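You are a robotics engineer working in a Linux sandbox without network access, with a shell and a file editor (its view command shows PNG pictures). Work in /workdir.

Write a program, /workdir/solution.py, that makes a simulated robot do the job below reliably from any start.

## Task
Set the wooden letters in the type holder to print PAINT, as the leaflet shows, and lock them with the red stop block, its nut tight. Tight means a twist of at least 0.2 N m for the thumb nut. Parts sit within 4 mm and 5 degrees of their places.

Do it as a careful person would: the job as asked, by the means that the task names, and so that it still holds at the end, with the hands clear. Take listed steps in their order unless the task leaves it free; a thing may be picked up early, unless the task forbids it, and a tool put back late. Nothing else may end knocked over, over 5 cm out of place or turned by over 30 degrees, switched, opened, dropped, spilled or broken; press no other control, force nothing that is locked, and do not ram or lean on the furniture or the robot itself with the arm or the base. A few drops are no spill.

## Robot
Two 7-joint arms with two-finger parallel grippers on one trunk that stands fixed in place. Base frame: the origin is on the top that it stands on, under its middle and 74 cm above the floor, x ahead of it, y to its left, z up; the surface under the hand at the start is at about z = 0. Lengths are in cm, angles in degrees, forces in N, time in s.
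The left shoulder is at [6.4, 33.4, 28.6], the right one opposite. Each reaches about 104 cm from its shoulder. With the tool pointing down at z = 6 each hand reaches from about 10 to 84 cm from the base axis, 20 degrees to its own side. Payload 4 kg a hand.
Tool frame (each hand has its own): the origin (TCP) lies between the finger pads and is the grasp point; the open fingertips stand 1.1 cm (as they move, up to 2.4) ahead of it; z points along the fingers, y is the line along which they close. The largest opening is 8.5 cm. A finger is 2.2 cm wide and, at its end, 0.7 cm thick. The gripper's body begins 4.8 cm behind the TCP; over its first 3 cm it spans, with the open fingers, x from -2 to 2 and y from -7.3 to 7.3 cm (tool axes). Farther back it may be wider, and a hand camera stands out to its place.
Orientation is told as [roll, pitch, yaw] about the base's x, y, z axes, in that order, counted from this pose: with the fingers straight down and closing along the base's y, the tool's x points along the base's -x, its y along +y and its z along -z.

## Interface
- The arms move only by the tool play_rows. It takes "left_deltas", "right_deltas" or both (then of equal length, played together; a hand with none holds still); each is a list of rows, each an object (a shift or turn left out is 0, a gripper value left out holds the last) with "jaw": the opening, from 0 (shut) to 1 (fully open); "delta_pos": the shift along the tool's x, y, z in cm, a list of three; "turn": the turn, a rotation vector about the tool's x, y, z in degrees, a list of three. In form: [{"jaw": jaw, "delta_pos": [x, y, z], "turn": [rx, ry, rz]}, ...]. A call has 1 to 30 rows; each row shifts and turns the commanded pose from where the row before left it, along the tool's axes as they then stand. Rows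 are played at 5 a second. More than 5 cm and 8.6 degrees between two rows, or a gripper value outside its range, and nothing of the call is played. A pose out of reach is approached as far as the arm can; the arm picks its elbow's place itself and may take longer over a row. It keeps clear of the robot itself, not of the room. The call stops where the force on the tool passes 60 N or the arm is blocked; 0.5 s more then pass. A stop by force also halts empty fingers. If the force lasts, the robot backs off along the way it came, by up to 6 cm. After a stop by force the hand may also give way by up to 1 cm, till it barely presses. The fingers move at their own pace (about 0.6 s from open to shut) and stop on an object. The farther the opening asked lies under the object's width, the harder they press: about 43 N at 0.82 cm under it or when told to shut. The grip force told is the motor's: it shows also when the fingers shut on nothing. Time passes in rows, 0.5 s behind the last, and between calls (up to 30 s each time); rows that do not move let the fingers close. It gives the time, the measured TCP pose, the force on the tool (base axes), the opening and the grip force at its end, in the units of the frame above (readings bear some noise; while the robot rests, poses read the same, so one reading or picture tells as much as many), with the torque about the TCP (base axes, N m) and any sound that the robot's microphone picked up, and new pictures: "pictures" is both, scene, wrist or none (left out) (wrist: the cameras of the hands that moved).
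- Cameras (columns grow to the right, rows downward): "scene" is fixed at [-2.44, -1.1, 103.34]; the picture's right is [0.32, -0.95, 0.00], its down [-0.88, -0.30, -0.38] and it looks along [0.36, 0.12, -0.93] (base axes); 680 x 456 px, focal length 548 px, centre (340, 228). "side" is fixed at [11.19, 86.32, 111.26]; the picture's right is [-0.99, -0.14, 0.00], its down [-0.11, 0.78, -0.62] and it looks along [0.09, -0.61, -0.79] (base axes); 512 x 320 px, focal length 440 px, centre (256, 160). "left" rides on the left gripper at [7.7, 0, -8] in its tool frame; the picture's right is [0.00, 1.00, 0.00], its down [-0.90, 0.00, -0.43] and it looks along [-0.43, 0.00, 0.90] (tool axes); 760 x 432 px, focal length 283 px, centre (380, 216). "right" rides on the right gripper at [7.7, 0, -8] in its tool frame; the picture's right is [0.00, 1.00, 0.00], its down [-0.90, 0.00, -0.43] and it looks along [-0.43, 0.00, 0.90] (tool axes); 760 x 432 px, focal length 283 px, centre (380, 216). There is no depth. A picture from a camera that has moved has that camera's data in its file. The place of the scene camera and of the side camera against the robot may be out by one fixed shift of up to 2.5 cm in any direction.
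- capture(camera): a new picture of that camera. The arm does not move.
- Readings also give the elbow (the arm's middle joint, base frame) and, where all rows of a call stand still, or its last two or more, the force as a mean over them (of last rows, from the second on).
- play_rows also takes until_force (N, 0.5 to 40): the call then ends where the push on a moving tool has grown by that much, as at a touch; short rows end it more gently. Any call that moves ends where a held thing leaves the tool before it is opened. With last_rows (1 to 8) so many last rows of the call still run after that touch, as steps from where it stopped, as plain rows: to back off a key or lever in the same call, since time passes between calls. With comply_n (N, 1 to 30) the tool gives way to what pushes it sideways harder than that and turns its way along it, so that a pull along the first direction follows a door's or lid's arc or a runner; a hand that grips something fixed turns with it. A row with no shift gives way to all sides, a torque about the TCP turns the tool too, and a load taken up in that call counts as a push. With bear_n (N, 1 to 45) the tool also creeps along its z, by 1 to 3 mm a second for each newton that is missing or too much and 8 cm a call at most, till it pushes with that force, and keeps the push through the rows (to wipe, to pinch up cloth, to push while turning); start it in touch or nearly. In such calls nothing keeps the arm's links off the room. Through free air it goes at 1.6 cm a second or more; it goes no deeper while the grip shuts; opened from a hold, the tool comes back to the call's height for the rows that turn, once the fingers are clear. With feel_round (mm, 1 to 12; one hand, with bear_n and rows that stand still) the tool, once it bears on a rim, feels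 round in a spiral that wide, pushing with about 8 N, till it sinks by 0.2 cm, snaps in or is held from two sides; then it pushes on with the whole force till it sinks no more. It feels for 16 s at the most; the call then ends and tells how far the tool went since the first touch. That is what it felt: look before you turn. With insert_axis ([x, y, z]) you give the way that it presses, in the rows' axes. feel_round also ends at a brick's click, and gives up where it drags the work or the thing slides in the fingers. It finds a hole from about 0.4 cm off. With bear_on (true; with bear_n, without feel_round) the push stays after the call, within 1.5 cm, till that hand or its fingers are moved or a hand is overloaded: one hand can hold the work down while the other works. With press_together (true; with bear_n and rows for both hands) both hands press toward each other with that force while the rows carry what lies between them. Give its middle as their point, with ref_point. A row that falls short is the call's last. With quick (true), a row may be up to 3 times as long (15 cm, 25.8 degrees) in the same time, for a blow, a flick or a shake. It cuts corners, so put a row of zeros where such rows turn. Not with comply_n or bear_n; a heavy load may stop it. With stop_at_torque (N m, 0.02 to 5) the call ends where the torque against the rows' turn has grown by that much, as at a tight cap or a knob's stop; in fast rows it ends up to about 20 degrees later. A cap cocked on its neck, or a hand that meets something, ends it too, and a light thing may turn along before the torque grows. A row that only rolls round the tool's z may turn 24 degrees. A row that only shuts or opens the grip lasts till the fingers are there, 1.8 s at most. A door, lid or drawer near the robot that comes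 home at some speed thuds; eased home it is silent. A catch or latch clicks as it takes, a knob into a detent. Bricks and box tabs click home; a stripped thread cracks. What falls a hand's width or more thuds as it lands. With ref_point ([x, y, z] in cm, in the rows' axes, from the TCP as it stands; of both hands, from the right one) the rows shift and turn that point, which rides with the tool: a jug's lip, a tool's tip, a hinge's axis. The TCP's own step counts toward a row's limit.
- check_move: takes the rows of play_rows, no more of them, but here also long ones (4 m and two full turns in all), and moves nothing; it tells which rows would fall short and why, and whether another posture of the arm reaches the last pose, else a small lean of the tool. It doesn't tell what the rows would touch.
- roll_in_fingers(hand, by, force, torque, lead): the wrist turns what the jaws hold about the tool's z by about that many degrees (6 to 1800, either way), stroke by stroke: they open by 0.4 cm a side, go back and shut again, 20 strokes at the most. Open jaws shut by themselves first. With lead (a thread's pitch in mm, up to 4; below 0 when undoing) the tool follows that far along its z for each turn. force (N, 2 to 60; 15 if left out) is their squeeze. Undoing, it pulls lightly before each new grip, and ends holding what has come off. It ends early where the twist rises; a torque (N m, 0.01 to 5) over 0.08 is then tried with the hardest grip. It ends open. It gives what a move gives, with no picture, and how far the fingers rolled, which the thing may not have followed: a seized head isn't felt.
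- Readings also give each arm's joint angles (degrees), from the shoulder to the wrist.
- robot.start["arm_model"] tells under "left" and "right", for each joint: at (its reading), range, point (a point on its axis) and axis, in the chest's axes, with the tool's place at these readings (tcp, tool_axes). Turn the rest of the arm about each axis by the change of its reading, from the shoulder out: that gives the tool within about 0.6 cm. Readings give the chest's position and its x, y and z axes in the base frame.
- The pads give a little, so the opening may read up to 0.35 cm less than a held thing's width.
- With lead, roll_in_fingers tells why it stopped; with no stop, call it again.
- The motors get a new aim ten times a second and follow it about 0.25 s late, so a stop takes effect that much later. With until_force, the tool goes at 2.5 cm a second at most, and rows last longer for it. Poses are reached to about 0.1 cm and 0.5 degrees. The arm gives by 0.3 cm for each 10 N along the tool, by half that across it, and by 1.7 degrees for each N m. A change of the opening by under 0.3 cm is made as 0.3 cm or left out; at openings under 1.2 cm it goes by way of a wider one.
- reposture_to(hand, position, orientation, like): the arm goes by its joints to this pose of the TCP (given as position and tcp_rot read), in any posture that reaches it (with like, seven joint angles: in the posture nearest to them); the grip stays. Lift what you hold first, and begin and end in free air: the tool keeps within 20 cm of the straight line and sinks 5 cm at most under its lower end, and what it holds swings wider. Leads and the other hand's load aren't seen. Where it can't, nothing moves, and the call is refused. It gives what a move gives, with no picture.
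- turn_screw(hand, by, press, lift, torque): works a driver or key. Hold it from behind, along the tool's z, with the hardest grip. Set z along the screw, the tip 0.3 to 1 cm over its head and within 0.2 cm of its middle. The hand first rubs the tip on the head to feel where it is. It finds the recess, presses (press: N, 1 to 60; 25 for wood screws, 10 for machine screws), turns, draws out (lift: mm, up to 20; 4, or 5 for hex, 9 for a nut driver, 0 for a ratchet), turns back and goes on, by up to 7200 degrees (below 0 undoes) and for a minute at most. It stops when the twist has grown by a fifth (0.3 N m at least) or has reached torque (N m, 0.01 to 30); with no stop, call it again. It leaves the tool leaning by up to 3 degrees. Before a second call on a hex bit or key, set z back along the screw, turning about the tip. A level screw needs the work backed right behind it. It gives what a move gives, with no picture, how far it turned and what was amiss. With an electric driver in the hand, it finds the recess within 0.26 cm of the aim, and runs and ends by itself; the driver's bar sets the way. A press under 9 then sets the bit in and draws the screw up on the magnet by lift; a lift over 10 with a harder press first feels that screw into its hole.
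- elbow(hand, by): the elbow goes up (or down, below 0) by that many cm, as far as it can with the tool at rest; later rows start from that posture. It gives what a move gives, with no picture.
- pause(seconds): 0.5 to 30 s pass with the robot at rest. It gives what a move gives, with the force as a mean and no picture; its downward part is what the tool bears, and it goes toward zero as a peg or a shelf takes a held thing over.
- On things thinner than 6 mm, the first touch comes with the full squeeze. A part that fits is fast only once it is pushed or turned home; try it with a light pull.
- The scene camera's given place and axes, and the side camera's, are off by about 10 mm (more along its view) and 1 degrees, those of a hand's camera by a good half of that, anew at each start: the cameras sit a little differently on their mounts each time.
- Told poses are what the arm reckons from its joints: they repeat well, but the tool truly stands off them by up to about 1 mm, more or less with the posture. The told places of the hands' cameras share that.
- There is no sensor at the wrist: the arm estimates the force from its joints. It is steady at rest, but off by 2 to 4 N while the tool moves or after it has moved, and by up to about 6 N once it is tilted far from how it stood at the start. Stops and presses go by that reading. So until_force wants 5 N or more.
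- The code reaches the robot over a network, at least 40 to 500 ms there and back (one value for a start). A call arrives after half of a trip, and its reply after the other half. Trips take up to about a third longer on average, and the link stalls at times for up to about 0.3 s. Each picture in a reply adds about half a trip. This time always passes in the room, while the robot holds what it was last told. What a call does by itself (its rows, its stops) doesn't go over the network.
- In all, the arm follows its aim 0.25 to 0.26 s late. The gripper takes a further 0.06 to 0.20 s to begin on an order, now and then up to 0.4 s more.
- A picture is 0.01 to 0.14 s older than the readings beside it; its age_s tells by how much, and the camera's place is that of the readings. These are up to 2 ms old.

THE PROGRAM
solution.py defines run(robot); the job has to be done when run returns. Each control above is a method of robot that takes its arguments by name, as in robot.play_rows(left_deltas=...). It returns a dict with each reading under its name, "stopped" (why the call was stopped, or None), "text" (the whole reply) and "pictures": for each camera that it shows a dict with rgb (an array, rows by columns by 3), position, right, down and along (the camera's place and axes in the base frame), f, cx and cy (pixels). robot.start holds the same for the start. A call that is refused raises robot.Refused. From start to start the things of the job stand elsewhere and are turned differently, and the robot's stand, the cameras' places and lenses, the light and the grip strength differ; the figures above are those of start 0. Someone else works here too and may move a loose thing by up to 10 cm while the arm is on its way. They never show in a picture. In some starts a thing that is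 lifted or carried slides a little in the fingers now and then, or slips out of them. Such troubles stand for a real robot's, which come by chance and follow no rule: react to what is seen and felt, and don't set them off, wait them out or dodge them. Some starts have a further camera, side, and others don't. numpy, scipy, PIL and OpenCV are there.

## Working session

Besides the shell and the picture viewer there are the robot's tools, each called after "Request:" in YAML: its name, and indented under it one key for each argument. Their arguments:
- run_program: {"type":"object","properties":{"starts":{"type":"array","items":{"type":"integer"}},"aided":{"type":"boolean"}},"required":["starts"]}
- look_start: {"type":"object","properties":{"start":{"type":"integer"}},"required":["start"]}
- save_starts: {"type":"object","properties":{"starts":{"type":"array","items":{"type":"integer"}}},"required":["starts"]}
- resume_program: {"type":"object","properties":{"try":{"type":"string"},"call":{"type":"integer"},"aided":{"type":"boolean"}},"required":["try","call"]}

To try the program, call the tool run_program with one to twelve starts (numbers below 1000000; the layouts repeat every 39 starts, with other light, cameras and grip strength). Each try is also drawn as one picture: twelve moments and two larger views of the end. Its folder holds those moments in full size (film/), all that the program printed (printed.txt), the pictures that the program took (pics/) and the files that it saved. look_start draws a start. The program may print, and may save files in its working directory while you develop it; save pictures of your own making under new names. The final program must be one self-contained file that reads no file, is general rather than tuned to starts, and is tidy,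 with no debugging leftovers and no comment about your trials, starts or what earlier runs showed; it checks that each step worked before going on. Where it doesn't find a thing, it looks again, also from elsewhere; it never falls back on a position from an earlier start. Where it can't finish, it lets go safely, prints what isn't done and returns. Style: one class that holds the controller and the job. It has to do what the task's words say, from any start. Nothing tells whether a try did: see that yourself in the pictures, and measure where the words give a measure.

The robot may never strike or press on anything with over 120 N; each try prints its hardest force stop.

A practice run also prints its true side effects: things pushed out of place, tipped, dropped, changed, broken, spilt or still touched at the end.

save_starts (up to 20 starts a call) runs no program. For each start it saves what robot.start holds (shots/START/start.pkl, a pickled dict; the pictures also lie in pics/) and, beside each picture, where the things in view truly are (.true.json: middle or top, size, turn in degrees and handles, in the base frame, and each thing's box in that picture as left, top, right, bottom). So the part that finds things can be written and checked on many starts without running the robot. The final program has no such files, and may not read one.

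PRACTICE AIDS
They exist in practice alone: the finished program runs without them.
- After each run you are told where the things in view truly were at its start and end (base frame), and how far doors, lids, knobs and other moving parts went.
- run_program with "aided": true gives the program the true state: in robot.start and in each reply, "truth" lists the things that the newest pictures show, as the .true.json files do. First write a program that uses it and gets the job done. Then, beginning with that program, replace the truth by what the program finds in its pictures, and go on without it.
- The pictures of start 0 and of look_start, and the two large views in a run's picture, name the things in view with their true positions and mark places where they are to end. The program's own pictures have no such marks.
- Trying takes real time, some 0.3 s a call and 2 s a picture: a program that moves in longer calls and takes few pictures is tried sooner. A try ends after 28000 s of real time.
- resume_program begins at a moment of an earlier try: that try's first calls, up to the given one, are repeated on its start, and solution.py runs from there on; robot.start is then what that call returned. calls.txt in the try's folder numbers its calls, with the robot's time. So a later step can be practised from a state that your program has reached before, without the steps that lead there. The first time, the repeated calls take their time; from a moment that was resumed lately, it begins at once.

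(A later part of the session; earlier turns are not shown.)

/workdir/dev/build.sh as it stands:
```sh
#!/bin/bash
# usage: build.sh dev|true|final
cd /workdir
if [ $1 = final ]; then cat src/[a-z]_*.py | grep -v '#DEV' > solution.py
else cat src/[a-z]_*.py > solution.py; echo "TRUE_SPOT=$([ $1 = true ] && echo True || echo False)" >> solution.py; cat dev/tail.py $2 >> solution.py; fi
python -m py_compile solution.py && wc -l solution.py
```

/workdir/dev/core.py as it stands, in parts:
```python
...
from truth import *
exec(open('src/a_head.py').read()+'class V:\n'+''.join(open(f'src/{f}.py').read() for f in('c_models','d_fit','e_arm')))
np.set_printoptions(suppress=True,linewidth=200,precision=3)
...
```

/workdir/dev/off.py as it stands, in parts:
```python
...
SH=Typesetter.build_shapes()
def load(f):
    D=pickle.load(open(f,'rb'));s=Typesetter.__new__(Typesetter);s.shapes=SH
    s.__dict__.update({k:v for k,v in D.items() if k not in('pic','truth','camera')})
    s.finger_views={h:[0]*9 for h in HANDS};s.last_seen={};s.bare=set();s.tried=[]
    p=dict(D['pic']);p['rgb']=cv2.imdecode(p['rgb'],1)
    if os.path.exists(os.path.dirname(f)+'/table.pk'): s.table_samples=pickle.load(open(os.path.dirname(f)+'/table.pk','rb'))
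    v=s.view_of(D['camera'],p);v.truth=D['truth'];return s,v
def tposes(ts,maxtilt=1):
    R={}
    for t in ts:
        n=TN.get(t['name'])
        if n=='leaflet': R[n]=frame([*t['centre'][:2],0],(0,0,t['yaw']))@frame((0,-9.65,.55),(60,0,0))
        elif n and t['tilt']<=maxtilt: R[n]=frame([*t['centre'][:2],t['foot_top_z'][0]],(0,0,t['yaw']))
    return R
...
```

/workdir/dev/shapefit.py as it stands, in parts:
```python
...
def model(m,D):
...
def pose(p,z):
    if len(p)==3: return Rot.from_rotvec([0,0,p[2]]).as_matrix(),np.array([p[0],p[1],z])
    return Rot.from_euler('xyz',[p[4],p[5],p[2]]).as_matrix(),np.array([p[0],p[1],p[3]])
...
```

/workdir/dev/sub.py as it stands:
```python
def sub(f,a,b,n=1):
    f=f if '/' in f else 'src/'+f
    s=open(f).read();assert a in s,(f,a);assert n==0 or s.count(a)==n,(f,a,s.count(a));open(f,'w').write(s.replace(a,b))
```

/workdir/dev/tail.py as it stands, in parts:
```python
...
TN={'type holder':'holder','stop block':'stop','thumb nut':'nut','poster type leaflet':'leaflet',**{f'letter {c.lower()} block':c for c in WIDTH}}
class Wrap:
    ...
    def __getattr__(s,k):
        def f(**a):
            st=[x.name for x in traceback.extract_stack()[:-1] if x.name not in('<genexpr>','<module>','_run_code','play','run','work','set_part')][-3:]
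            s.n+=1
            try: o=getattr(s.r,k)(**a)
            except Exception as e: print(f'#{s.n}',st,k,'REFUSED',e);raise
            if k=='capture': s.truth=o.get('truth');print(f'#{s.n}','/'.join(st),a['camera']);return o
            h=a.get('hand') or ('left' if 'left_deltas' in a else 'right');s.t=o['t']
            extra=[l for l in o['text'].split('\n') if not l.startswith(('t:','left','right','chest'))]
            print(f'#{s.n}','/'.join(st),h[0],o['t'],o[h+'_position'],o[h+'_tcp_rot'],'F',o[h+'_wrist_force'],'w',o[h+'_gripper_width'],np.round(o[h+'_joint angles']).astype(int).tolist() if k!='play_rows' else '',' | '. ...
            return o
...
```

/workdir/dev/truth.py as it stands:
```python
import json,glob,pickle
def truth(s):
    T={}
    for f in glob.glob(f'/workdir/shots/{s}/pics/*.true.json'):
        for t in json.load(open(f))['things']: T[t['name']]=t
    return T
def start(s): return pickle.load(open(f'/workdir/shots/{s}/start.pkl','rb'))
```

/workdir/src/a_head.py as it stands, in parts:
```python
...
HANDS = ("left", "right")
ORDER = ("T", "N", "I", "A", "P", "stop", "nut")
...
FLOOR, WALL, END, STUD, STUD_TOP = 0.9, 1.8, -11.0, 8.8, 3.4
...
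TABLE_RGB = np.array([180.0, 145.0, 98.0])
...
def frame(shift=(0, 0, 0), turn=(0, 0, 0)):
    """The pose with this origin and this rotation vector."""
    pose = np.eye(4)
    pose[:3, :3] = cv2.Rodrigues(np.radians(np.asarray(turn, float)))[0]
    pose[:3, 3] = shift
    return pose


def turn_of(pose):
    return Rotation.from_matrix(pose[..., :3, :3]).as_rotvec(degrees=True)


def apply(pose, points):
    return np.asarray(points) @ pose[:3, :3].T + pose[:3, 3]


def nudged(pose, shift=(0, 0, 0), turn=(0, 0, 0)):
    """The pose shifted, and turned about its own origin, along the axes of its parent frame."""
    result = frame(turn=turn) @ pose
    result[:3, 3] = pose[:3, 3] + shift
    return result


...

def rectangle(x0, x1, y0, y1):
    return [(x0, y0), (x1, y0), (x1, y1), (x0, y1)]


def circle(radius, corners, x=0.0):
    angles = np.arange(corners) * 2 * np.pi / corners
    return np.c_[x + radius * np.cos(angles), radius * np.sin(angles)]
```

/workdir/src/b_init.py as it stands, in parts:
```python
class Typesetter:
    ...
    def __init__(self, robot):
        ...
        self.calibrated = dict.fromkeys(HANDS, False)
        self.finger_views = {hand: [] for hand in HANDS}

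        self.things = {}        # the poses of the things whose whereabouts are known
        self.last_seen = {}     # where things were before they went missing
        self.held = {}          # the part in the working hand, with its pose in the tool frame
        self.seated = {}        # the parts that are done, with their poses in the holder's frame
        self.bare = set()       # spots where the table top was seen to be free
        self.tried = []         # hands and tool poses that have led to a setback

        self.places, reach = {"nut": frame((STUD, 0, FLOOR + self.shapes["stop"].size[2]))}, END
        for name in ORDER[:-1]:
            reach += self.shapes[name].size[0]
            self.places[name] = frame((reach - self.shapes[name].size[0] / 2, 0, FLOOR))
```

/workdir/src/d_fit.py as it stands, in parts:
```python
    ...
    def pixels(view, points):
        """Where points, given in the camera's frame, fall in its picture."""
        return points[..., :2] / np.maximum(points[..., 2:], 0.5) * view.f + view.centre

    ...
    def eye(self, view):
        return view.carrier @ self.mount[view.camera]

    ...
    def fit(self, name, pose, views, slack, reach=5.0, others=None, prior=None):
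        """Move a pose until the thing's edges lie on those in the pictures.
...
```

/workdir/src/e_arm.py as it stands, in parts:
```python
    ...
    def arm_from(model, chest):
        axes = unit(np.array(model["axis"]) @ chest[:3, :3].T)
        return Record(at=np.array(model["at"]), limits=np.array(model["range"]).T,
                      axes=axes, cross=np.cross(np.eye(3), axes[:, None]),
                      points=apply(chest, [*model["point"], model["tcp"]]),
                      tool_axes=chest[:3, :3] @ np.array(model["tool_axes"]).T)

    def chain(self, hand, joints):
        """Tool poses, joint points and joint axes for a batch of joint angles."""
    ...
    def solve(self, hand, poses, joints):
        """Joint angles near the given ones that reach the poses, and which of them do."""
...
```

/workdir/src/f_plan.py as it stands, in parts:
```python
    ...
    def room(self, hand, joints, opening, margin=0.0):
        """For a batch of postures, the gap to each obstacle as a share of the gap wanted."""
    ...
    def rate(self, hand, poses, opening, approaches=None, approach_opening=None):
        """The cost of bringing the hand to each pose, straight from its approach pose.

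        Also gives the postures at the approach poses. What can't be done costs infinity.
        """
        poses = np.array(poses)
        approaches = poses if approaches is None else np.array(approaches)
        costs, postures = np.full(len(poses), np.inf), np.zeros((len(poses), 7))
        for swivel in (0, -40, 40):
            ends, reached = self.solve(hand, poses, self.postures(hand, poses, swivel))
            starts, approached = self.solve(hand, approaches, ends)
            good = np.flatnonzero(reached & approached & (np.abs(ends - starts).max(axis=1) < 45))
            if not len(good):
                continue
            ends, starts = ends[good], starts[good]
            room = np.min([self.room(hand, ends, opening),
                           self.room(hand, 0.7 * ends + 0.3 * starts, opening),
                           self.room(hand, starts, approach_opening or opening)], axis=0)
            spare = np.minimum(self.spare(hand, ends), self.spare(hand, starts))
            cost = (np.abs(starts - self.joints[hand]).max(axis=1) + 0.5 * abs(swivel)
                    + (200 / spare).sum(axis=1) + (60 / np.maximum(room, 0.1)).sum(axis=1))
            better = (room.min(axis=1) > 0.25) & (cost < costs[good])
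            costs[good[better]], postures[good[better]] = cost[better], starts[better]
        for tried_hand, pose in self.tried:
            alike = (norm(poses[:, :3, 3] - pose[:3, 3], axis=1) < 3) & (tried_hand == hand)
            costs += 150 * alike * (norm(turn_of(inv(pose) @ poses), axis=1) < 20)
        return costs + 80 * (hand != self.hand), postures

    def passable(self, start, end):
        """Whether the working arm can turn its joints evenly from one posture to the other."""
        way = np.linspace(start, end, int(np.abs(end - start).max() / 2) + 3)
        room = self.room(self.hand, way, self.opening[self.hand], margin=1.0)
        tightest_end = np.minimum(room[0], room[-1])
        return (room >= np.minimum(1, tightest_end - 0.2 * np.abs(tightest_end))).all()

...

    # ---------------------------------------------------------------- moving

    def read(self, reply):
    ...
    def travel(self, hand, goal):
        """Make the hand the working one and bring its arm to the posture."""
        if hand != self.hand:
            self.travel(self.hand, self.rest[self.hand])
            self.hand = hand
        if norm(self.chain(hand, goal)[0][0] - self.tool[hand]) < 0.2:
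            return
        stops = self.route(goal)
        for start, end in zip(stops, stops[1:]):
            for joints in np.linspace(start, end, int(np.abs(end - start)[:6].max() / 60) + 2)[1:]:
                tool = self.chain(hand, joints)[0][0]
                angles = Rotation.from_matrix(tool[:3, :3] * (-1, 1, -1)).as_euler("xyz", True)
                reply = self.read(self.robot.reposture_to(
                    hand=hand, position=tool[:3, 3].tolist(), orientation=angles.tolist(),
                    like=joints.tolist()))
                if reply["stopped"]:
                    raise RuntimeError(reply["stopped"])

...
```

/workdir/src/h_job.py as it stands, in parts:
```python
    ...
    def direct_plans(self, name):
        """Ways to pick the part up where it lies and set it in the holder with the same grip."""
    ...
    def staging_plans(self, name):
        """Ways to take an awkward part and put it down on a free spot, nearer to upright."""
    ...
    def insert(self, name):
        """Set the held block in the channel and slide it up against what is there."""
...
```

```bash
cd /workdir; f=runs/009_start2/log.txt; grep -n "Setback" $f | cut -c1-200 | head -4; n=$(grep -n "Setback" $f | head -1 | cut -d: -f1); sed -n "$((n-4)),$((n+4))p" $f | cut -c1-230; echo; n=$(grep -n "nut doesn" $f | head -1 | cut -d: -f1); sed -n "$((n-16)),$((n))p" $f | cut -c1-200; grep -n "60 N\|passed" $f | cut -c1-250; echo; f=runs/009_start8/log.txt;  n=$(grep -n "nut doesn" $f | head -1 | cut -d: -f1); sed -n "$((n-10)),$((n))p" $f | cut -c1-200
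```

```text
29:Setback: stopped (left hand): the held thing left the tool; the commanded pose is now the measured one
45:Setback: stopped (left hand): the held thing left the tool; the commanded pose is now the measured one
249:Setback: the nut doesn't sit in its place
264:Setback: the nut isn't properly in the fingers
#16 _run_module_as_main/pick/glide l 43.5 [31.17, 29.52, 3.86] [0.0, 0.2, -110.6] F [0.4, 0.3, 0.7] w 5.72  
#17 _run_module_as_main/pick/set_jaws l 44.7 [31.17, 29.51, 3.88] [-0.3, 0.1, -110.6] F [-0.1, 0.5, 1.4] w 4.8  
#18 pick/rise/glide l 46.2 [31.15, 29.51, 9.43] [-0.2, 0.1, -110.6] F [0.1, 0.4, -1.3] w 4.8  
#19 lower/carry/travel l 48.0 [31.83, 27.98, 9.38] [-0.4, 0.1, -120.9] F [0.1, 0.7, -0.7] w 4.0 [10, 18, -1, 136, 1, 26, -71] stopped (left hand): the held thing left the tool; the commanded pose is now the measured one
Setback: stopped (left hand): the held thing left the tool; the commanded pose is now the measured one
#20 recover/put_down/glide l 52.7 [31.83, 27.97, 5.16] [-0.4, 0.1, -120.8] F [0.6, 0.8, 1.7] w 4.0  stopped in row 20 (left hand): touch
#21 put_down/release/set_jaws l 54.1 [31.83, 27.97, 5.15] [-0.4, 0.1, -120.8] F [0.4, 0.9, 0.5] w 4.92  
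#22 release/withdraw/glide l 55.8 [31.84, 27.98, 12.17] [-0.4, 0.1, -120.8] F [-0.1, 0.5, -0.9] w 4.92  
#23 _run_module_as_main/approach/travel l 57.3 [31.82, 28.0, 14.17] [-0.3, 0.1, -121.3] F [-0.5, -0.5, -0.4] w 4.92 [11, 10, 0, 132, 0, 38, -70] 

#177 lower/aim/picture right
  held nut 1.0 [-0.05 -0.01  0.05] [-0.1  0.6  0. ]
  holder 1.0 [0.06 0.11 0.02] [-0. -0. -0.]
#178 screw_on/lower/glide r 301.1 [35.58, -14.86, 6.82] [0.1, -0.7, -72.5] F [-2.9, 1.1, -0.6] w 2.6  
#179 lower/aim/picture right
  held nut 0.96 [-0.01  0.    0.02] [-0.   0.2  0. ]
  holder 1.0 [-0.01 -0.    0.03] [-0. -0.  0.]
#180 _run_module_as_main/screw_on/glide r 302.4 [35.58, -14.81, 6.68] [0.0, -1.2, -72.5] F [-2.6, -0.7, -1.0] w 2.6  
#181 _run_module_as_main/screw_on/glide r 305.2 [35.58, -14.69, 6.14] [0.0, -1.2, -72.5] F [-1.3, -1.8, -0.5] w 2.6  stopped in row 8 (right hand): touch
#182 _run_module_as_main/screw_on/tighten r 369.8 [35.55, -14.81, 5.9] [-0.4, -0.4, -12.8] F [0.0, 0.0, 1.2] w 3.88 [73, 42, 59, 126, -54, 44, -169] fingers rolled: 1020.0 | strokes: 6
#183 _run_module_as_main/screw_on/tighten r 441.9 [35.48, -14.89, 5.72] [0.1, 0.3, -12.9] F [-1.0, -1.3, -0.6] w 3.92 [70, 41, 56, 126, -53, 43, -170] fingers rolled: 900.0 | strokes: 6
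#184 _run_module_as_main/screw_on/tighten r 480.5 [35.59, -14.98, 5.63] [0.3, -0.1, 116.0] F [-0.2, -1.6, -0.5] w 3.84 [47, 31, 21, 125, -24, 28, -71] fingers rolled: 270.0 | strokes: 4 | stopped: the
#185 tighten/withdraw/glide r 482.2 [35.61, -14.96, 12.63] [0.2, -0.1, 116.0] F [-0.2, -1.1, -0.5] w 3.84  
#186 _run_module_as_main/inspect/picture right
  holder 1.0 [ 0.15 -0.02 -0.05] [0.  0.  0.1]
  inspect nut [ 0.27 -0.02  0.55] [-0.  -0.2 -0.2]
Setback: the nut doesn't sit in its place
358:#277 _run_module_as_main/screw_on/tighten r 689.0 [37.59, -19.62, 6.75] [-0.3, 2.7, 92.5] F [-0.6, -2.3, 0.4] w 0.36 [30, 28, 6, 124, -1, 28, -111] stops so far: 1, the hardest at 60 N | stopped: the force on the tool passed its limit at 60 N (th
359:#278 tighten/withdraw/glide r 690.6 [37.46, -19.36, 13.42] [-0.3, 2.9, 92.5] F [-0.1, 0.6, -0.4] w 0.0  stops so far: 1, the hardest at 60 N
361:#279 _run_module_as_main/approach/travel r 695.1 [37.7, -19.74, 14.81] [0.0, -0.2, 110.1] F [-2.2, -1.7, 0.6] w 0.0 [22, 18, 0, 119, 0, 43, -92] stops so far: 1, the hardest at 60 N
362:#280 _run_module_as_main/approach/set_jaws r 696.7 [37.69, -19.74, 14.79] [0.1, -0.2, 110.0] F [-2.4, -1.7, 0.3] w 8.52  stops so far: 1, the hardest at 60 N
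365:#282 _run_module_as_main/approach/travel r 703.3 [39.73, -20.15, 14.54] [-0.3, -12.2, 171.1] F [-1.9, -1.0, 0.3] w 8.52 [13, 27, -4, 106, -4, 58, -23] stops so far: 1, the hardest at 60 N
368:#284 _run_module_as_main/approach/travel r 710.1 [37.7, -19.77, 14.57] [-0.2, 0.0, -99.1] F [-0.8, -1.1, -1.3] w 8.52 [21, 18, -2, 119, 1, 43, 58] stops so far: 1, the hardest at 60 N
371:#286 _run_module_as_main/pick/set_jaws r 714.4 [37.71, -19.78, 14.58] [-0.2, 0.0, -99.1] F [-0.8, -1.1, -1.2] w 3.48  stops so far: 1, the hardest at 60 N
372:#287 _run_module_as_main/pick/glide r 715.9 [37.66, -18.77, 8.9] [0.0, -12.3, -99.0] F [-1.0, -1.2, 0.0] w 3.48  stops so far: 1, the hardest at 60 N
374:#289 _run_module_as_main/pick/glide r 717.0 [37.56, -18.98, 7.98] [-0.4, -12.4, -98.9] F [-1.3, -0.9, -0.3] w 3.48  stops so far: 1, the hardest at 60 N
375:#290 _run_module_as_main/pick/glide r 719.4 [37.63, -19.47, 5.91] [0.0, -11.8, -98.9] F [-1.3, -1.2, 1.4] w 3.48  stops so far: 1, the hardest at 60 N
376:#291 _run_module_as_main/pick/set_jaws r 721.2 [37.58, -19.47, 5.91] [-0.1, -11.8, -98.9] F [-1.8, -1.4, 0.8] w 2.6  stops so far: 1, the hardest at 60 N
377:#292 pick/rise/glide r 722.6 [37.57, -19.38, 11.38] [0.0, -11.6, -98.8] F [-1.8, 1.2, -10.1] w 2.6  stops so far: 1, the hardest at 60 N
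378:#293 lower/carry/travel r 724.3 [37.67, -19.54, 11.69] [0.8, -11.0, -110.9] F [-2.5, -1.0, -1.2] w 1.8 [33, 26, 4, 115, 8, 48, 35] stops so far: 1, the hardest at 60 N | stopped (right hand): the held thing left the tool; the commanded pose is no
380:#294 recover/put_down/glide r 729.4 [37.79, -19.44, 6.82] [0.9, -11.0, -110.9] F [-0.7, -2.7, 2.8] w 1.8  stops so far: 1, the hardest at 60 N | stopped in row 22 (right hand): the force on the tool changed by as much as was asked; the commanded 
381:#295 put_down/release/set_jaws r 730.4 [37.75, -19.48, 6.77] [0.9, -11.0, -110.9] F [0.1, -1.3, 0.5] w 2.72  stops so far: 1, the hardest at 60 N
382:#296 release/withdraw/glide r 732.0 [38.12, -18.2, 13.66] [0.9, -10.9, -110.9] F [-3.0, -1.3, -1.6] w 2.72  stops so far: 1, the hardest at 60 N
383:#297 _run_module_as_main/approach/travel r 738.2 [38.93, -16.12, 14.98] [1.1, -21.1, -111.0] F [-1.4, -1.7, -0.1] w 2.72 [42, 31, 8, 100, 9, 66, 29] stops so far: 1, the hardest at 60 N
384:#298 _run_module_as_main/approach/set_jaws r 739.6 [38.92, -16.09, 14.97] [1.0, -21.1, -111.0] F [-0.7, -1.5, 0.0] w 8.52  stops so far: 1, the hardest at 60 N
387:#300 _run_module_as_main/approach/travel r 744.8 [40.21, -21.39, 14.82] [0.4, -12.2, 170.8] F [0.0, 1.0, 0.2] w 8.52 [13, 27, -3, 106, -4, 59, -22] stops so far: 1, the hardest at 60 N
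390:#302 _run_module_as_main/pick/set_jaws r 748.2 [40.21, -21.39, 14.82] [0.4, -12.2, 170.9] F [0.0, 1.0, 0.3] w 3.56  stops so far: 1, the hardest at 60 N
391:#303 _run_module_as_main/pick/glide r 749.7 [39.11, -21.29, 9.23] [0.4, -12.3, 170.9] F [-1.7, -1.7, -1.4] w 3.56  stops so far: 1, the hardest at 60 N
393:#305 _run_module_as_main/pick/glide r 750.8 [38.85, -21.37, 8.33] [-0.1, -12.4, 171.0] F [-0.8, 1.6, -1.9] w 3.56  stops so far: 1, the hardest at 60 N
394:#306 _run_module_as_main/pick/glide r 753.2 [38.51, -21.25, 6.24] [-0.2, -11.9, 171.0] F [-0.6, -2.1, 0.0] w 3.56  stops so far: 1, the hardest at 60 N
395:#307 _run_module_as_main/pick/set_jaws r 755.0 [38.52, -21.28, 6.26] [-0.2, -11.8, 171.0] F [0.1, -2.1, 0.6] w 2.6  stops so far: 1, the hardest at 60 N
396:#308 pick/rise/glide r 756.4 [38.56, -21.23, 11.77] [-0.2, -11.5, 171.1] F [-3.6, -0.4, -2.0] w 1.8  stops so far: 1, the hardest at 60 N | stopped in row 4 (right hand): the held thing left the tool; the commanded pose is now the measured one
398:#309 recover/put_down/glide r 761.3 [38.68, -21.2, 7.2] [-0.1, -11.6, 171.1] F [-0.6, 0.1, 0.1] w 1.8  stops so far: 1, the hardest at 60 N | stopped in row 21 (right hand): the force on the tool changed by as much as was asked; the commanded pos
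399:#310 put_down/release/set_jaws r 762.3 [38.57, -21.24, 7.1] [-0.1, -11.6, 171.1] F [-1.6, 0.5, 0.3] w 2.72  stops so far: 1, the hardest at 60 N
400:#311 release/withdraw/glide r 763.9 [39.94, -21.47, 14.05] [-0.1, -11.6, 171.0] F [-2.0, -3.6, -0.6] w 2.72  stops so far: 1, the hardest at 60 N
401:#312 _run_module_as_main/approach/travel r 776.4 [38.35, -21.12, 15.73] [-0.2, 0.1, 81.3] F [-2.0, -1.3, -1.6] w 2.72 [22, 17, 2, 118, -1, 45, -118] stops so far: 1, the hardest at 60 N
402:#313 _run_module_as_main/approach/set_jaws r 777.8 [38.36, -21.11, 15.74] [-0.2, 0.0, 81.3] F [-2.3, -1.4, -1.8] w 8.48  stops so far: 1, the hardest at 60 N
405:#315 _run_module_as_main/pick/set_jaws r 784.8 [38.35, -21.11, 15.73] [-0.2, 0.0, 81.3] F [-2.1, -1.4, -1.9] w 3.52  stops so far: 1, the hardest at 60 N
406:#316 _run_module_as_main/pick/glide r 786.5 [38.66, -21.55, 9.05] [-0.1, 0.1, 81.8] F [-1.1, 1.0, -0.2] w 3.52  stops so far: 1, the hardest at 60 N
408:#318 _run_module_as_main/pick/glide r 787.6 [38.56, -21.56, 8.09] [0.3, -0.1, 81.9] F [-1.4, 1.6, -0.2] w 3.52  stops so far: 1, the hardest at 60 N
409:#319 _run_module_as_main/pick/glide r 790.0 [38.68, -21.46, 6.0] [0.3, -0.2, 81.9] F [-1.5, -1.0, 1.8] w 3.52  stops so far: 1, the hardest at 60 N
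410:#320 _run_module_as_main/pick/set_jaws r 791.5 [38.66, -21.45, 5.97] [0.0, -0.3, 82.0] F [-3.7, -0.9, -2.3] w 2.6  stops so far: 1, the hardest at 60 N
411:#321 pick/rise/glide r 793.0 [38.6, -21.44, 11.47] [-0.3, -0.1, 81.9] F [-1.3, 0.4, -10.4] w 2.64  stops so far: 1, the hardest at 60 N
412:#322 _run_module_as_main/carry/travel r 794.9 [44.1, -4.09, 7.23] [-0.2, 0.0, 90.5] F [-1.4, -5.6, -8.9] w 2.56 [37, 39, 0, 98, 0, 42, -127] stops so far: 1, the hardest at 60 N
413:#323 _run_module_as_main/put_down/glide r 797.2 [44.22, -4.1, 6.09] [-0.3, -0.2, 90.1] F [0.2, -3.4, -9.3] w 2.56  stops so far: 1, the hardest at 60 N | stopped in row 8 (right hand): touch
414:#324 put_down/release/set_jaws r 798.2 [44.02, -3.9, 6.06] [0.1, -0.2, 90.1] F [-2.0, -0.7, -0.9] w 3.44  stops so far: 1, the hardest at 60 N
415:#325 release/withdraw/glide r 799.8 [43.99, -3.98, 13.07] [0.1, -0.2, 90.1] F [-1.6, -1.0, -1.4] w 3.44  stops so far: 1, the hardest at 60 N
416:#326 _run_module_as_main/travel r 803.9 [49.38, -30.14, 25.17] [-0.1, -0.3, 120.3] F [-1.4, -0.4, 1.2] w 3.44 [3, 20, -1, 92, 0, 68, -63] stops so far: 1, the hardest at 60 N
417:#327 _run_module_as_main/travel r 807.9 [37.18, -51.03, 36.03] [-0.2, 0.1, 149.8] F [-0.9, -0.5, 0.8] w 3.44 [-25, 6, 6, 90, -1, 84, 1] stops so far: 1, the hardest at 60 N

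  holder 1.0 [-0.02  0.04 -0.  ] [ 0. -0. -0.]
#246 _run_module_as_main/screw_on/glide l 492.1 [34.23, -13.08, 6.64] [-0.1, -1.4, 92.7] F [-0.5, 0.6, -2.0] w 2.6  
#247 _run_module_as_main/screw_on/glide l 494.6 [34.31, -13.04, 6.18] [0.3, -1.2, 92.7] F [-1.5, 1.7, -0.8] w 2.6  stopped in row 8 (left hand): touch
#248 _run_module_as_main/screw_on/tighten l 557.5 [34.32, -13.14, 5.91] [0.5, 1.3, -77.6] F [-0.2, 0.6, -1.9] w 3.88 [33, 59, -52, 82, 49, 64, 164] fingers rolled: 890.0 | strokes: 6
#249 _run_module_as_main/screw_on/tighten l 629.7 [34.34, -13.11, 5.77] [0.3, 1.3, -78.3] F [-0.6, 0.2, -0.3] w 3.88 [32, 60, -54, 82, 51, 65, 164] fingers rolled: 900.0 | strokes: 6
#250 _run_module_as_main/screw_on/tighten l 670.3 [34.34, -13.1, 5.75] [0.9, 0.6, -29.3] F [-0.2, 0.2, -1.4] w 3.92 [36, 56, -44, 82, 42, 60, 120] fingers rolled: 329.0 | strokes: 4 | stopped: the twi
#251 tighten/withdraw/glide l 672.0 [34.3, -13.24, 12.73] [0.9, 0.6, -29.3] F [-1.5, 0.1, -0.1] w 3.92  
#252 _run_module_as_main/inspect/picture left
  holder 0.69 [-0.08 -0.06  0.01] [0.  0.  0.4]
  inspect nut [-0.06 -0.19  0.53] [-0.  -0.2 -0.5]
Setback: the nut doesn't sit in its place
```

```bash
cd /workdir && python - <<'E'
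exec(open('dev/sub.py').read())
sub('dev/tail.py',"'_run_code',","'_run_code','_run_module_as_main',")
sub('dev/tail.py',"('t:','left','right','chest')","('t:','left','right','chest','stops so')")
E
sed -i 's/_run_module_as_main\///' runs/009*/log.txt
for s in 3 21 23; do f=runs/009_start$s/log.txt; n=$(grep -n "no free way" $f | head -1 | cut -d: -f1); sed -n "$((n-4)),$((n-1))p" $f | grep '^#' | cut -c1-160; done; grep -n "approach/travel\|Setback" runs/009_start8/log.txt | sed -n '4,12p' | cut -c1-160
cat > dev/t1.py <<'E'
exec(open('dev/off.py').read())
for r,n in (('3','P'),('21','stop'),('23','I')):
    s,v=load(sorted(glob.glob(f'runs/009_start{r}/v*'))[-1])
    s.places={};ex=END
    for m in ORDER[:-1]: ex+=SH[m].size[0];s.places[m]=frame((ex-SH[m].size[0]/2,0,FLOOR))
    s.bare={(x,y) for x in range(10,60,2) for y in range(-40,44,2)}
    p=min(list(s.direct_plans(n)) or s.staging_plans(n),key=lambda p:p.cost)
    print(r,s.hand,p.hand,s.joints[s.hand],p.posture,s.rest[s.hand])
    names=['table']+[x for k in s.things for x in [k]*len(SH[k].boxes)+(['wall'] if k=='leaflet' else [])]+['own','post','other']
    for h,a,b in ((s.hand,s.joints[s.hand],s.rest[s.hand]),(p.hand,s.rest[p.hand],p.posture)):
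        R=s.room(h,np.linspace(a,b,40),s.opening[h],1.);print([(names[i],R[[0,R[:,i].argmin(),-1],i],R[:,i].argmin()) for i in np.flatnonzero(R.min(0)<1)])
E
python dev/t1.py
```

```text
#99 approach/travel/travel l 189.4 [44.09, 22.14, 23.02] [0.2, 0.3, 142.8] F [-1.2, -0.9, -0.7] w 5.67 [15, 16, -1, 102, 0, 61, 22] 
#100 approach/travel/travel l 192.3 [37.18, 51.04, 36.0] [0.1, -0.1, -150.0] F [-0.2, -0.6, -0.3] w 5.67 [-29, 6, 2, 90, 0, 84, 0] 
#155 inspect/picture left
#156 approach/travel/travel l 260.6 [37.17, 50.98, 36.04] [-0.1, 0.1, -150.0] F [1.6, -2.2, 0.4] w 5.69 [-27, 6, 4, 90, 0, 84, 0] 
#55 approach/travel r 119.4 [18.67, 37.73, 12.34] [-0.1, 0.0, 173.8] F [1.9, -0.4, 1.9] w 5.69 [80, 75, -1, 9, 1, 96, -86] 
#56 approach/set_jaws r 120.9 [18.67, 37.74, 12.36] [-0.1, 0.0, 173.8] F [2.1, -0.1, 2.8] w 8.5  
#57 approach/picture right
75:#52 approach/travel l 104.5 [42.4, 7.91, 6.48] [-15.7, 0.7, -101.0] F [-1.7, 0.8, -2.8] w 8.52 [30, 45, -2, 90, -4, 60, -108] 
76:#53 approach/travel l 106.8 [44.5, 13.31, 10.97] [0.1, -23.3, -97.7] F [0.5, 0.4, -1.7] w 8.52 [-3, 33, -20, 111, -21, 37, -78] 
79:#55 approach/travel l 111.9 [42.35, 7.87, 6.55] [-15.8, 0.6, -101.4] F [0.4, 1.9, -2.5] w 8.52 [29, 45, -3, 90, -3, 61, -108] 
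80:#56 approach/travel l 114.4 [43.08, 1.44, 9.75] [0.0, 38.6, -97.4] F [-1.4, 2.6, -0.7] w 8.52 [62, 57, 14, 67, 15, 85, -139] 
83:#58 approach/travel l 119.5 [41.88, -7.91, 9.61] [-0.1, 39.8, -97.5] F [-1.5, 3.9, -2.4] w 8.52 [65, 69, 12, 40, 14, 103, -140] 
86:#60 approach/travel l 124.3 [44.16, -1.55, 10.49] [-14.0, 2.3, -100.9] F [-1.8, 0.2, -0.7] w 8.52 [38, 49, -2, 72, -4, 73, -118] 
87:#61 approach/travel l 126.9 [43.37, 4.02, 17.1] [0.2, -22.6, -97.8] F [0.4, 1.0, -0.3] w 8.52 [10, 28, -19, 104, -18, 43, -96] 
88:#62 approach/travel l 128.2 [43.44, 4.01, 11.01] [0.1, -22.6, -97.8] F [-0.6, -0.3, -0.6] w 8.52 [10, 35, -19, 108, -20, 34, -92] 
91:Setback: the I could not be approached
3 left right [ 59.3  26.3  -2.4 114.4   0.2  38.9  43. ] [ 78.06  67.61   1.34  23.9   -1.37  88.08 -67.07] [-30.33   6.51  -0.15  89.78   0.02  83.71   0.2 ]
[]
[('leaflet', array([15.25, -0.4 , 11.65]), np.int64(23)), ('wall', array([ 6.61, -2.83, 13.32]), np.int64(18)), ('other', array([18.04,  0.92,  0.92]), np.int64(39))]
21 left right [ 13.3  30.6   2.  106.1   0.2  43.3 -59.5] [76.23 58.93  0.9  44.3  -1.05 77.08 13.89] [-30.35   6.51  -0.15  89.79   0.02  83.7    0.2 ]
[]
[('wall', array([ 1.31, -0.25, 11.62]), np.int64(19))]
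23 right right [ 79.6  74.7  -1.3   8.8   1.3  96.4 -86.1] [ 79.86  74.21   1.73   9.72  -1.57  95.87 -85.91] [-30.38   6.49  -0.14  89.77   0.02  83.73   0.21]
[('leaflet', array([11.34, -0.4 , 14.5 ]), np.int64(14)), ('wall', array([13.87, -2.78,  7.25]), np.int64(21)), ('other', array([ 0.4 ,  0.4 , 18.04]), np.int64(0))]
[('leaflet', array([14.5 , -0.4 , 11.44]), np.int64(25)), ('wall', array([ 7.25, -2.78, 13.93]), np.int64(18)), ('other', array([18.04,  0.37,  0.37]), np.int64(39))]
```

```bash
cd /workdir && python - <<'E'
exec(open('dev/sub.py').read())
s=open('src/f_plan.py').read()
a=s.index('    def passable(');b=s.index('    # ---------------------------------------------------------------- moving')
s=s[:a]+'''    def passable(self, hand, start, end):
        """Whether the arm can turn its joints evenly from one posture to the other."""
        way = np.linspace(start, end, int(np.abs(end - start).max() / 2) + 3)
        room = self.room(hand, way, self.opening[hand], margin=1.0)
        tightest_end = np.minimum(room[0], room[-1])
        return (room >= np.minimum(1, tightest_end - 0.2 * np.abs(tightest_end))).all()

    def route(self, hand, goal):
        """The shortest series of postures that takes the arm safely to the goal, if any."""
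        ends = np.array([self.joints[hand], goal])
        lifts = (6, 15, 28)
        raised = [nudged(tool, (0, 0, lift))
                  for tool in self.chain(hand, ends)[0] for lift in lifts]
        above, reached = self.solve(hand, np.array(raised), ends.repeat(len(lifts), axis=0))
        drawn_in = [(end[0], 0, 0, 105, 0, 75, end[6]) for end in ends]
        stops = np.array([*ends, *drawn_in, *above[reached]])
        routes = [[0, *via, 1] for count in range(5)
                  for via in itertools.permutations(range(2, len(stops)), count)]
        routes.sort(key=lambda way: (np.abs(np.diff(stops[way], axis=0)).max(axis=1) + 20).sum())
        passable = functools.cache(lambda a, b: self.passable(hand, stops[a], stops[b]))
        return next((list(stops[way]) for way in routes if all(map(passable, way, way[1:]))), None)

    def cheapest(self, plans):
        """The cheapest of the plans to whose posture the arm has a free way, if any."""
        plans = sorted(plans, key=lambda plan: plan.cost)
        first = {(plan.hand, *np.round(plan.posture / 10)): plan for plan in reversed(plans)}
        plans = sorted(first.values(), key=lambda plan: plan.cost)
        return next((plan for plan in plans[:12] if self.route(plan.hand, plan.posture)), None)

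'''+s[b:]
open('src/f_plan.py','w').write(s)
sub('f_plan.py','''        stops = self.route(goal)
''','''        stops = self.route(hand, goal)
        if not stops:
            raise RuntimeError(f"there is no free way for the {hand} arm")
''')
sub('f_plan.py','''            cost = (np.abs(starts - self.joints[hand]).max(axis=1) + 0.5 * abs(swivel)
                    + (200 / spare).sum(axis=1) + (60 / np.maximum(room, 0.1)).sum(axis=1))
''','''            cost = (np.abs(starts - self.joints[hand]).max(axis=1) + 0.5 * abs(swivel)
                    + (200 / spare).sum(axis=1) + (60 / np.maximum(room, 0.1)).sum(axis=1)
                    + 3 * np.maximum(0, 60 - ends[:, 3]))
''')
sub('f_plan.py','''        for tried_hand, pose in self.tried:
            alike = (norm(poses[:, :3, 3] - pose[:3, 3], axis=1) < 3) & (tried_hand == hand)
            costs += 150 * alike * (norm(turn_of(inv(pose) @ poses), axis=1) < 20)
        return costs + 80 * (hand != self.hand), postures
''','''        failures = sum(alike(poses, pose) for pose in self.tried[hand])
        costs += np.where(failures < 3, 150 * failures, np.inf) + 80 * (hand != self.hand)
        return costs + 100 * ~alike(approaches, self.tool[hand]), postures
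''')
sub('a_head.py','''def rectangle(''','''def alike(poses, pose):
    miss = inv(pose) @ poses
    return (norm(miss[..., :3, 3], axis=-1) < 3) & (norm(turn_of(miss), axis=-1) < 18)


def rectangle(''')
sub('b_init.py','''        self.tried = []         # hands and tool poses that have led to a setback''','''        self.tried = {hand: [] for hand in HANDS}       # grips that have led to a setback''')
sub('e_arm.py','''        return Record(at=np.array(model["at"]), limits=np.array(model["range"]).T,''','''        limits = np.array(model["range"], float).T
        limits[0, 3] = max(limits[0, 3], 20)        # an arm stretched out is hard to steer
        return Record(at=np.array(model["at"]), limits=limits,''')
sub('dev/off.py','s.tried=[]','s.tried={h:[] for h in HANDS}')
E
cat > dev/col.py <<'E'
exec(open('dev/off.py').read())
def draw(s,v,n,P,lab,names):
    sh=SH[n];C=inv(s.eye(v))@P;e=inv(C)[:3,3]
    if apply(C,sh.corners)[:,2].min()<1: lab[:]=255;return
    for poly,nm,c in sh.faces:
        if nm@(e-poly[0])>0:
            c=c if n not in('holder','leaflet') else n+c
            if nm[2]<.5: c+='_side'
            if c not in names: names.append(c)
            cv2.fillPoly(lab,[np.int32(s.pixels(v,apply(C,poly))*8)],names.index(c),8,3)
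names=['table','board','x'];out={};rng=np.random.default_rng(0)
for run in sorted(glob.glob('runs/00[89]*')):
    acc={}
    for f in sorted(glob.glob(run+'/v*'))[:64]:
        if 'scene' in f or 'side' in f: continue
        s,v=load(f);lab=np.zeros((432,760),np.uint8);eye=s.eye(v)
        g=np.dstack(np.meshgrid(np.arange(760),np.arange(432)));r=np.insert(g-v.centre,2,v.f,axis=2)@eye[:3,:3].T;X=eye[:3,3]+r*(eye[2,3]/np.maximum(-r[...,2:],1e-3))
        H=s.things.get('holder',frame((30,0,0)));L=apply(inv(H),X);lab[(abs(L[...,0])>38)|(abs(L[...,1]+3)>16)]=2
        for t in v.truth:
            if 'board' in t['name']:
                L=abs(apply(inv(frame(t['centre'],(0,0,t['yaw']))),X))[...,:2]-np.array(t['size'][:2])/2;lab[L.max(2)<1.5]=2;lab[L.max(2)<-1]=1
        T=tposes(v.truth)
        for t in v.truth:
            if t['name'] in TN and TN[t['name']] not in T:
                q=apply(inv(eye),t['centre']);cv2.circle(lab,tuple(np.int32(s.pixels(v,q)).tolist()),int(4.5*283/max(q[2],3)),2,-1)
        for n in sorted(T,key=lambda n:(n not in('holder','leaflet'),n=='nut',-norm(T[n][:3,3]-eye[:3,3]))):
            P=s.fit(n,T[n],[v],(.1,.1,.05,.3,.3,1),3,T)[0] if n!='leaflet' else T[n]
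            draw(s,v,n,P,lab,names)
        lab[v.clear<.99]=2
        ok=cv2.erode(lab,np.ones((3,3)))==cv2.dilate(lab,np.ones((3,3)))
        rgb=cv2.GaussianBlur(v.rgb,(0,0),.7)
        for i,c in enumerate(names):
            px=rgb[ok&(lab==i)]
            if len(px)>10 and c!='x': acc.setdefault((v.camera,c),[]).append(px[rng.integers(0,len(px),150)])
    for h in HANDS:
        tb=np.median(np.vstack(acc[h,'table']),0) if (h,'table') in acc else None;print(run,h,tb)
        for (k,c),px in acc.items():
            if k==h and tb is not None: out.setdefault(c,[]).append(np.vstack(px)*TABLE_RGB/tb)
out={c:np.vstack(p) for c,p in out.items()};pickle.dump(out,open('tmp/col.pkl','wb'))
for c,p in out.items():
    l=np.log(p+8);F=np.c_[l[:,0],l[:,0]-l[:,1],l[:,1]-l[:,2]];print(f'{c:18s}',len(p),*np.percentile(F,[5,50,95],axis=0).T)
E
python dev/col.py
```

```text
runs/008_start0 left [199.6  149.49  98.48]
runs/008_start0 right [156.48 126.66  88.67]
runs/009_start2 left [144.33 122.77  85.97]
runs/009_start2 right [157.18 132.27  91.74]
runs/009_start21 left [196.79 171.43 124.43]
runs/009_start21 right [174.91 144.1  101.36]
runs/009_start23 left [190.12 160.14 116.15]
runs/009_start23 right [177.24 149.87 110.04]
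runs/009_start3 left [169.43 141.8  100.39]
runs/009_start3 right [155.18 132.29  95.98]
runs/009_start5 left [143.84 119.65  84.07]
runs/009_start5 right [149.85 131.53  97.69]
runs/009_start8 left [157.37 132.63  96.54]
runs/009_start8 right [150.1  124.24  86.89]
table              9300 [4.84 5.24 5.36] [0.17 0.2  0.26] [0.3  0.37 0.41]
board              8850 [4.71 4.91 5.07] [0.32 0.35 0.38] [0.36 0.41 0.46]
leafletwhite       5250 [4.83 5.39 5.5 ] [0.04 0.08 0.16] [0.08 0.12 0.21]
leafletdark        5250 [4.04 4.48 5.15] [-0.    0.18  0.31] [0.03 0.19 0.49]
leafletred         4650 [4.67 4.98 5.13] [0.32 0.97 1.11] [0.09 0.15 0.7 ]
holderdark_side    15750 [3.25 4.01 4.74] [-0.05  0.11  0.22] [-0.02  0.16  0.39]
holderdark         22650 [4.   4.33 4.63] [0.01 0.04 0.09] [0.04 0.08 0.12]
wood_side          35700 [4.11 4.68 5.02] [0.21 0.36 0.42] [0.27 0.55 0.66]
wood               38400 [4.6  5.07 5.3 ] [0.24 0.3  0.35] [0.34 0.47 0.56]
dark               38550 [3.98 4.28 4.56] [0.12 0.18 0.28] [0.1  0.16 0.32]
red_side           10500 [4.14 4.61 4.99] [0.37 0.99 1.36] [0.08 0.37 0.52]
red                11700 [4.85 5.11 5.31] [0.68 1.   1.18] [0.13 0.21 0.32]
hole               12300 [3.24 4.03 4.96] [0.13 0.67 1.54] [0.05 0.34 1.24]
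brass              11250 [4.74 5.05 5.55] [0.13 0.34 0.4 ] [0.54 1.03 1.22]
dark_side          30300 [3.17 3.77 4.53] [0.27 0.37 0.49] [0.24 0.45 0.66]
holdersteel_side   9750 [4.38 4.91 5.34] [0.05 0.09 0.15] [0.07 0.12 0.2 ]
holdersteel        6000 [4.66 5.1  5.37] [0.06 0.1  0.16] [0.07 0.13 0.24]
brass_side         9150 [4.52 4.7  4.92] [0.38 0.49 1.3 ] [0.61 1.19 1.64]
```

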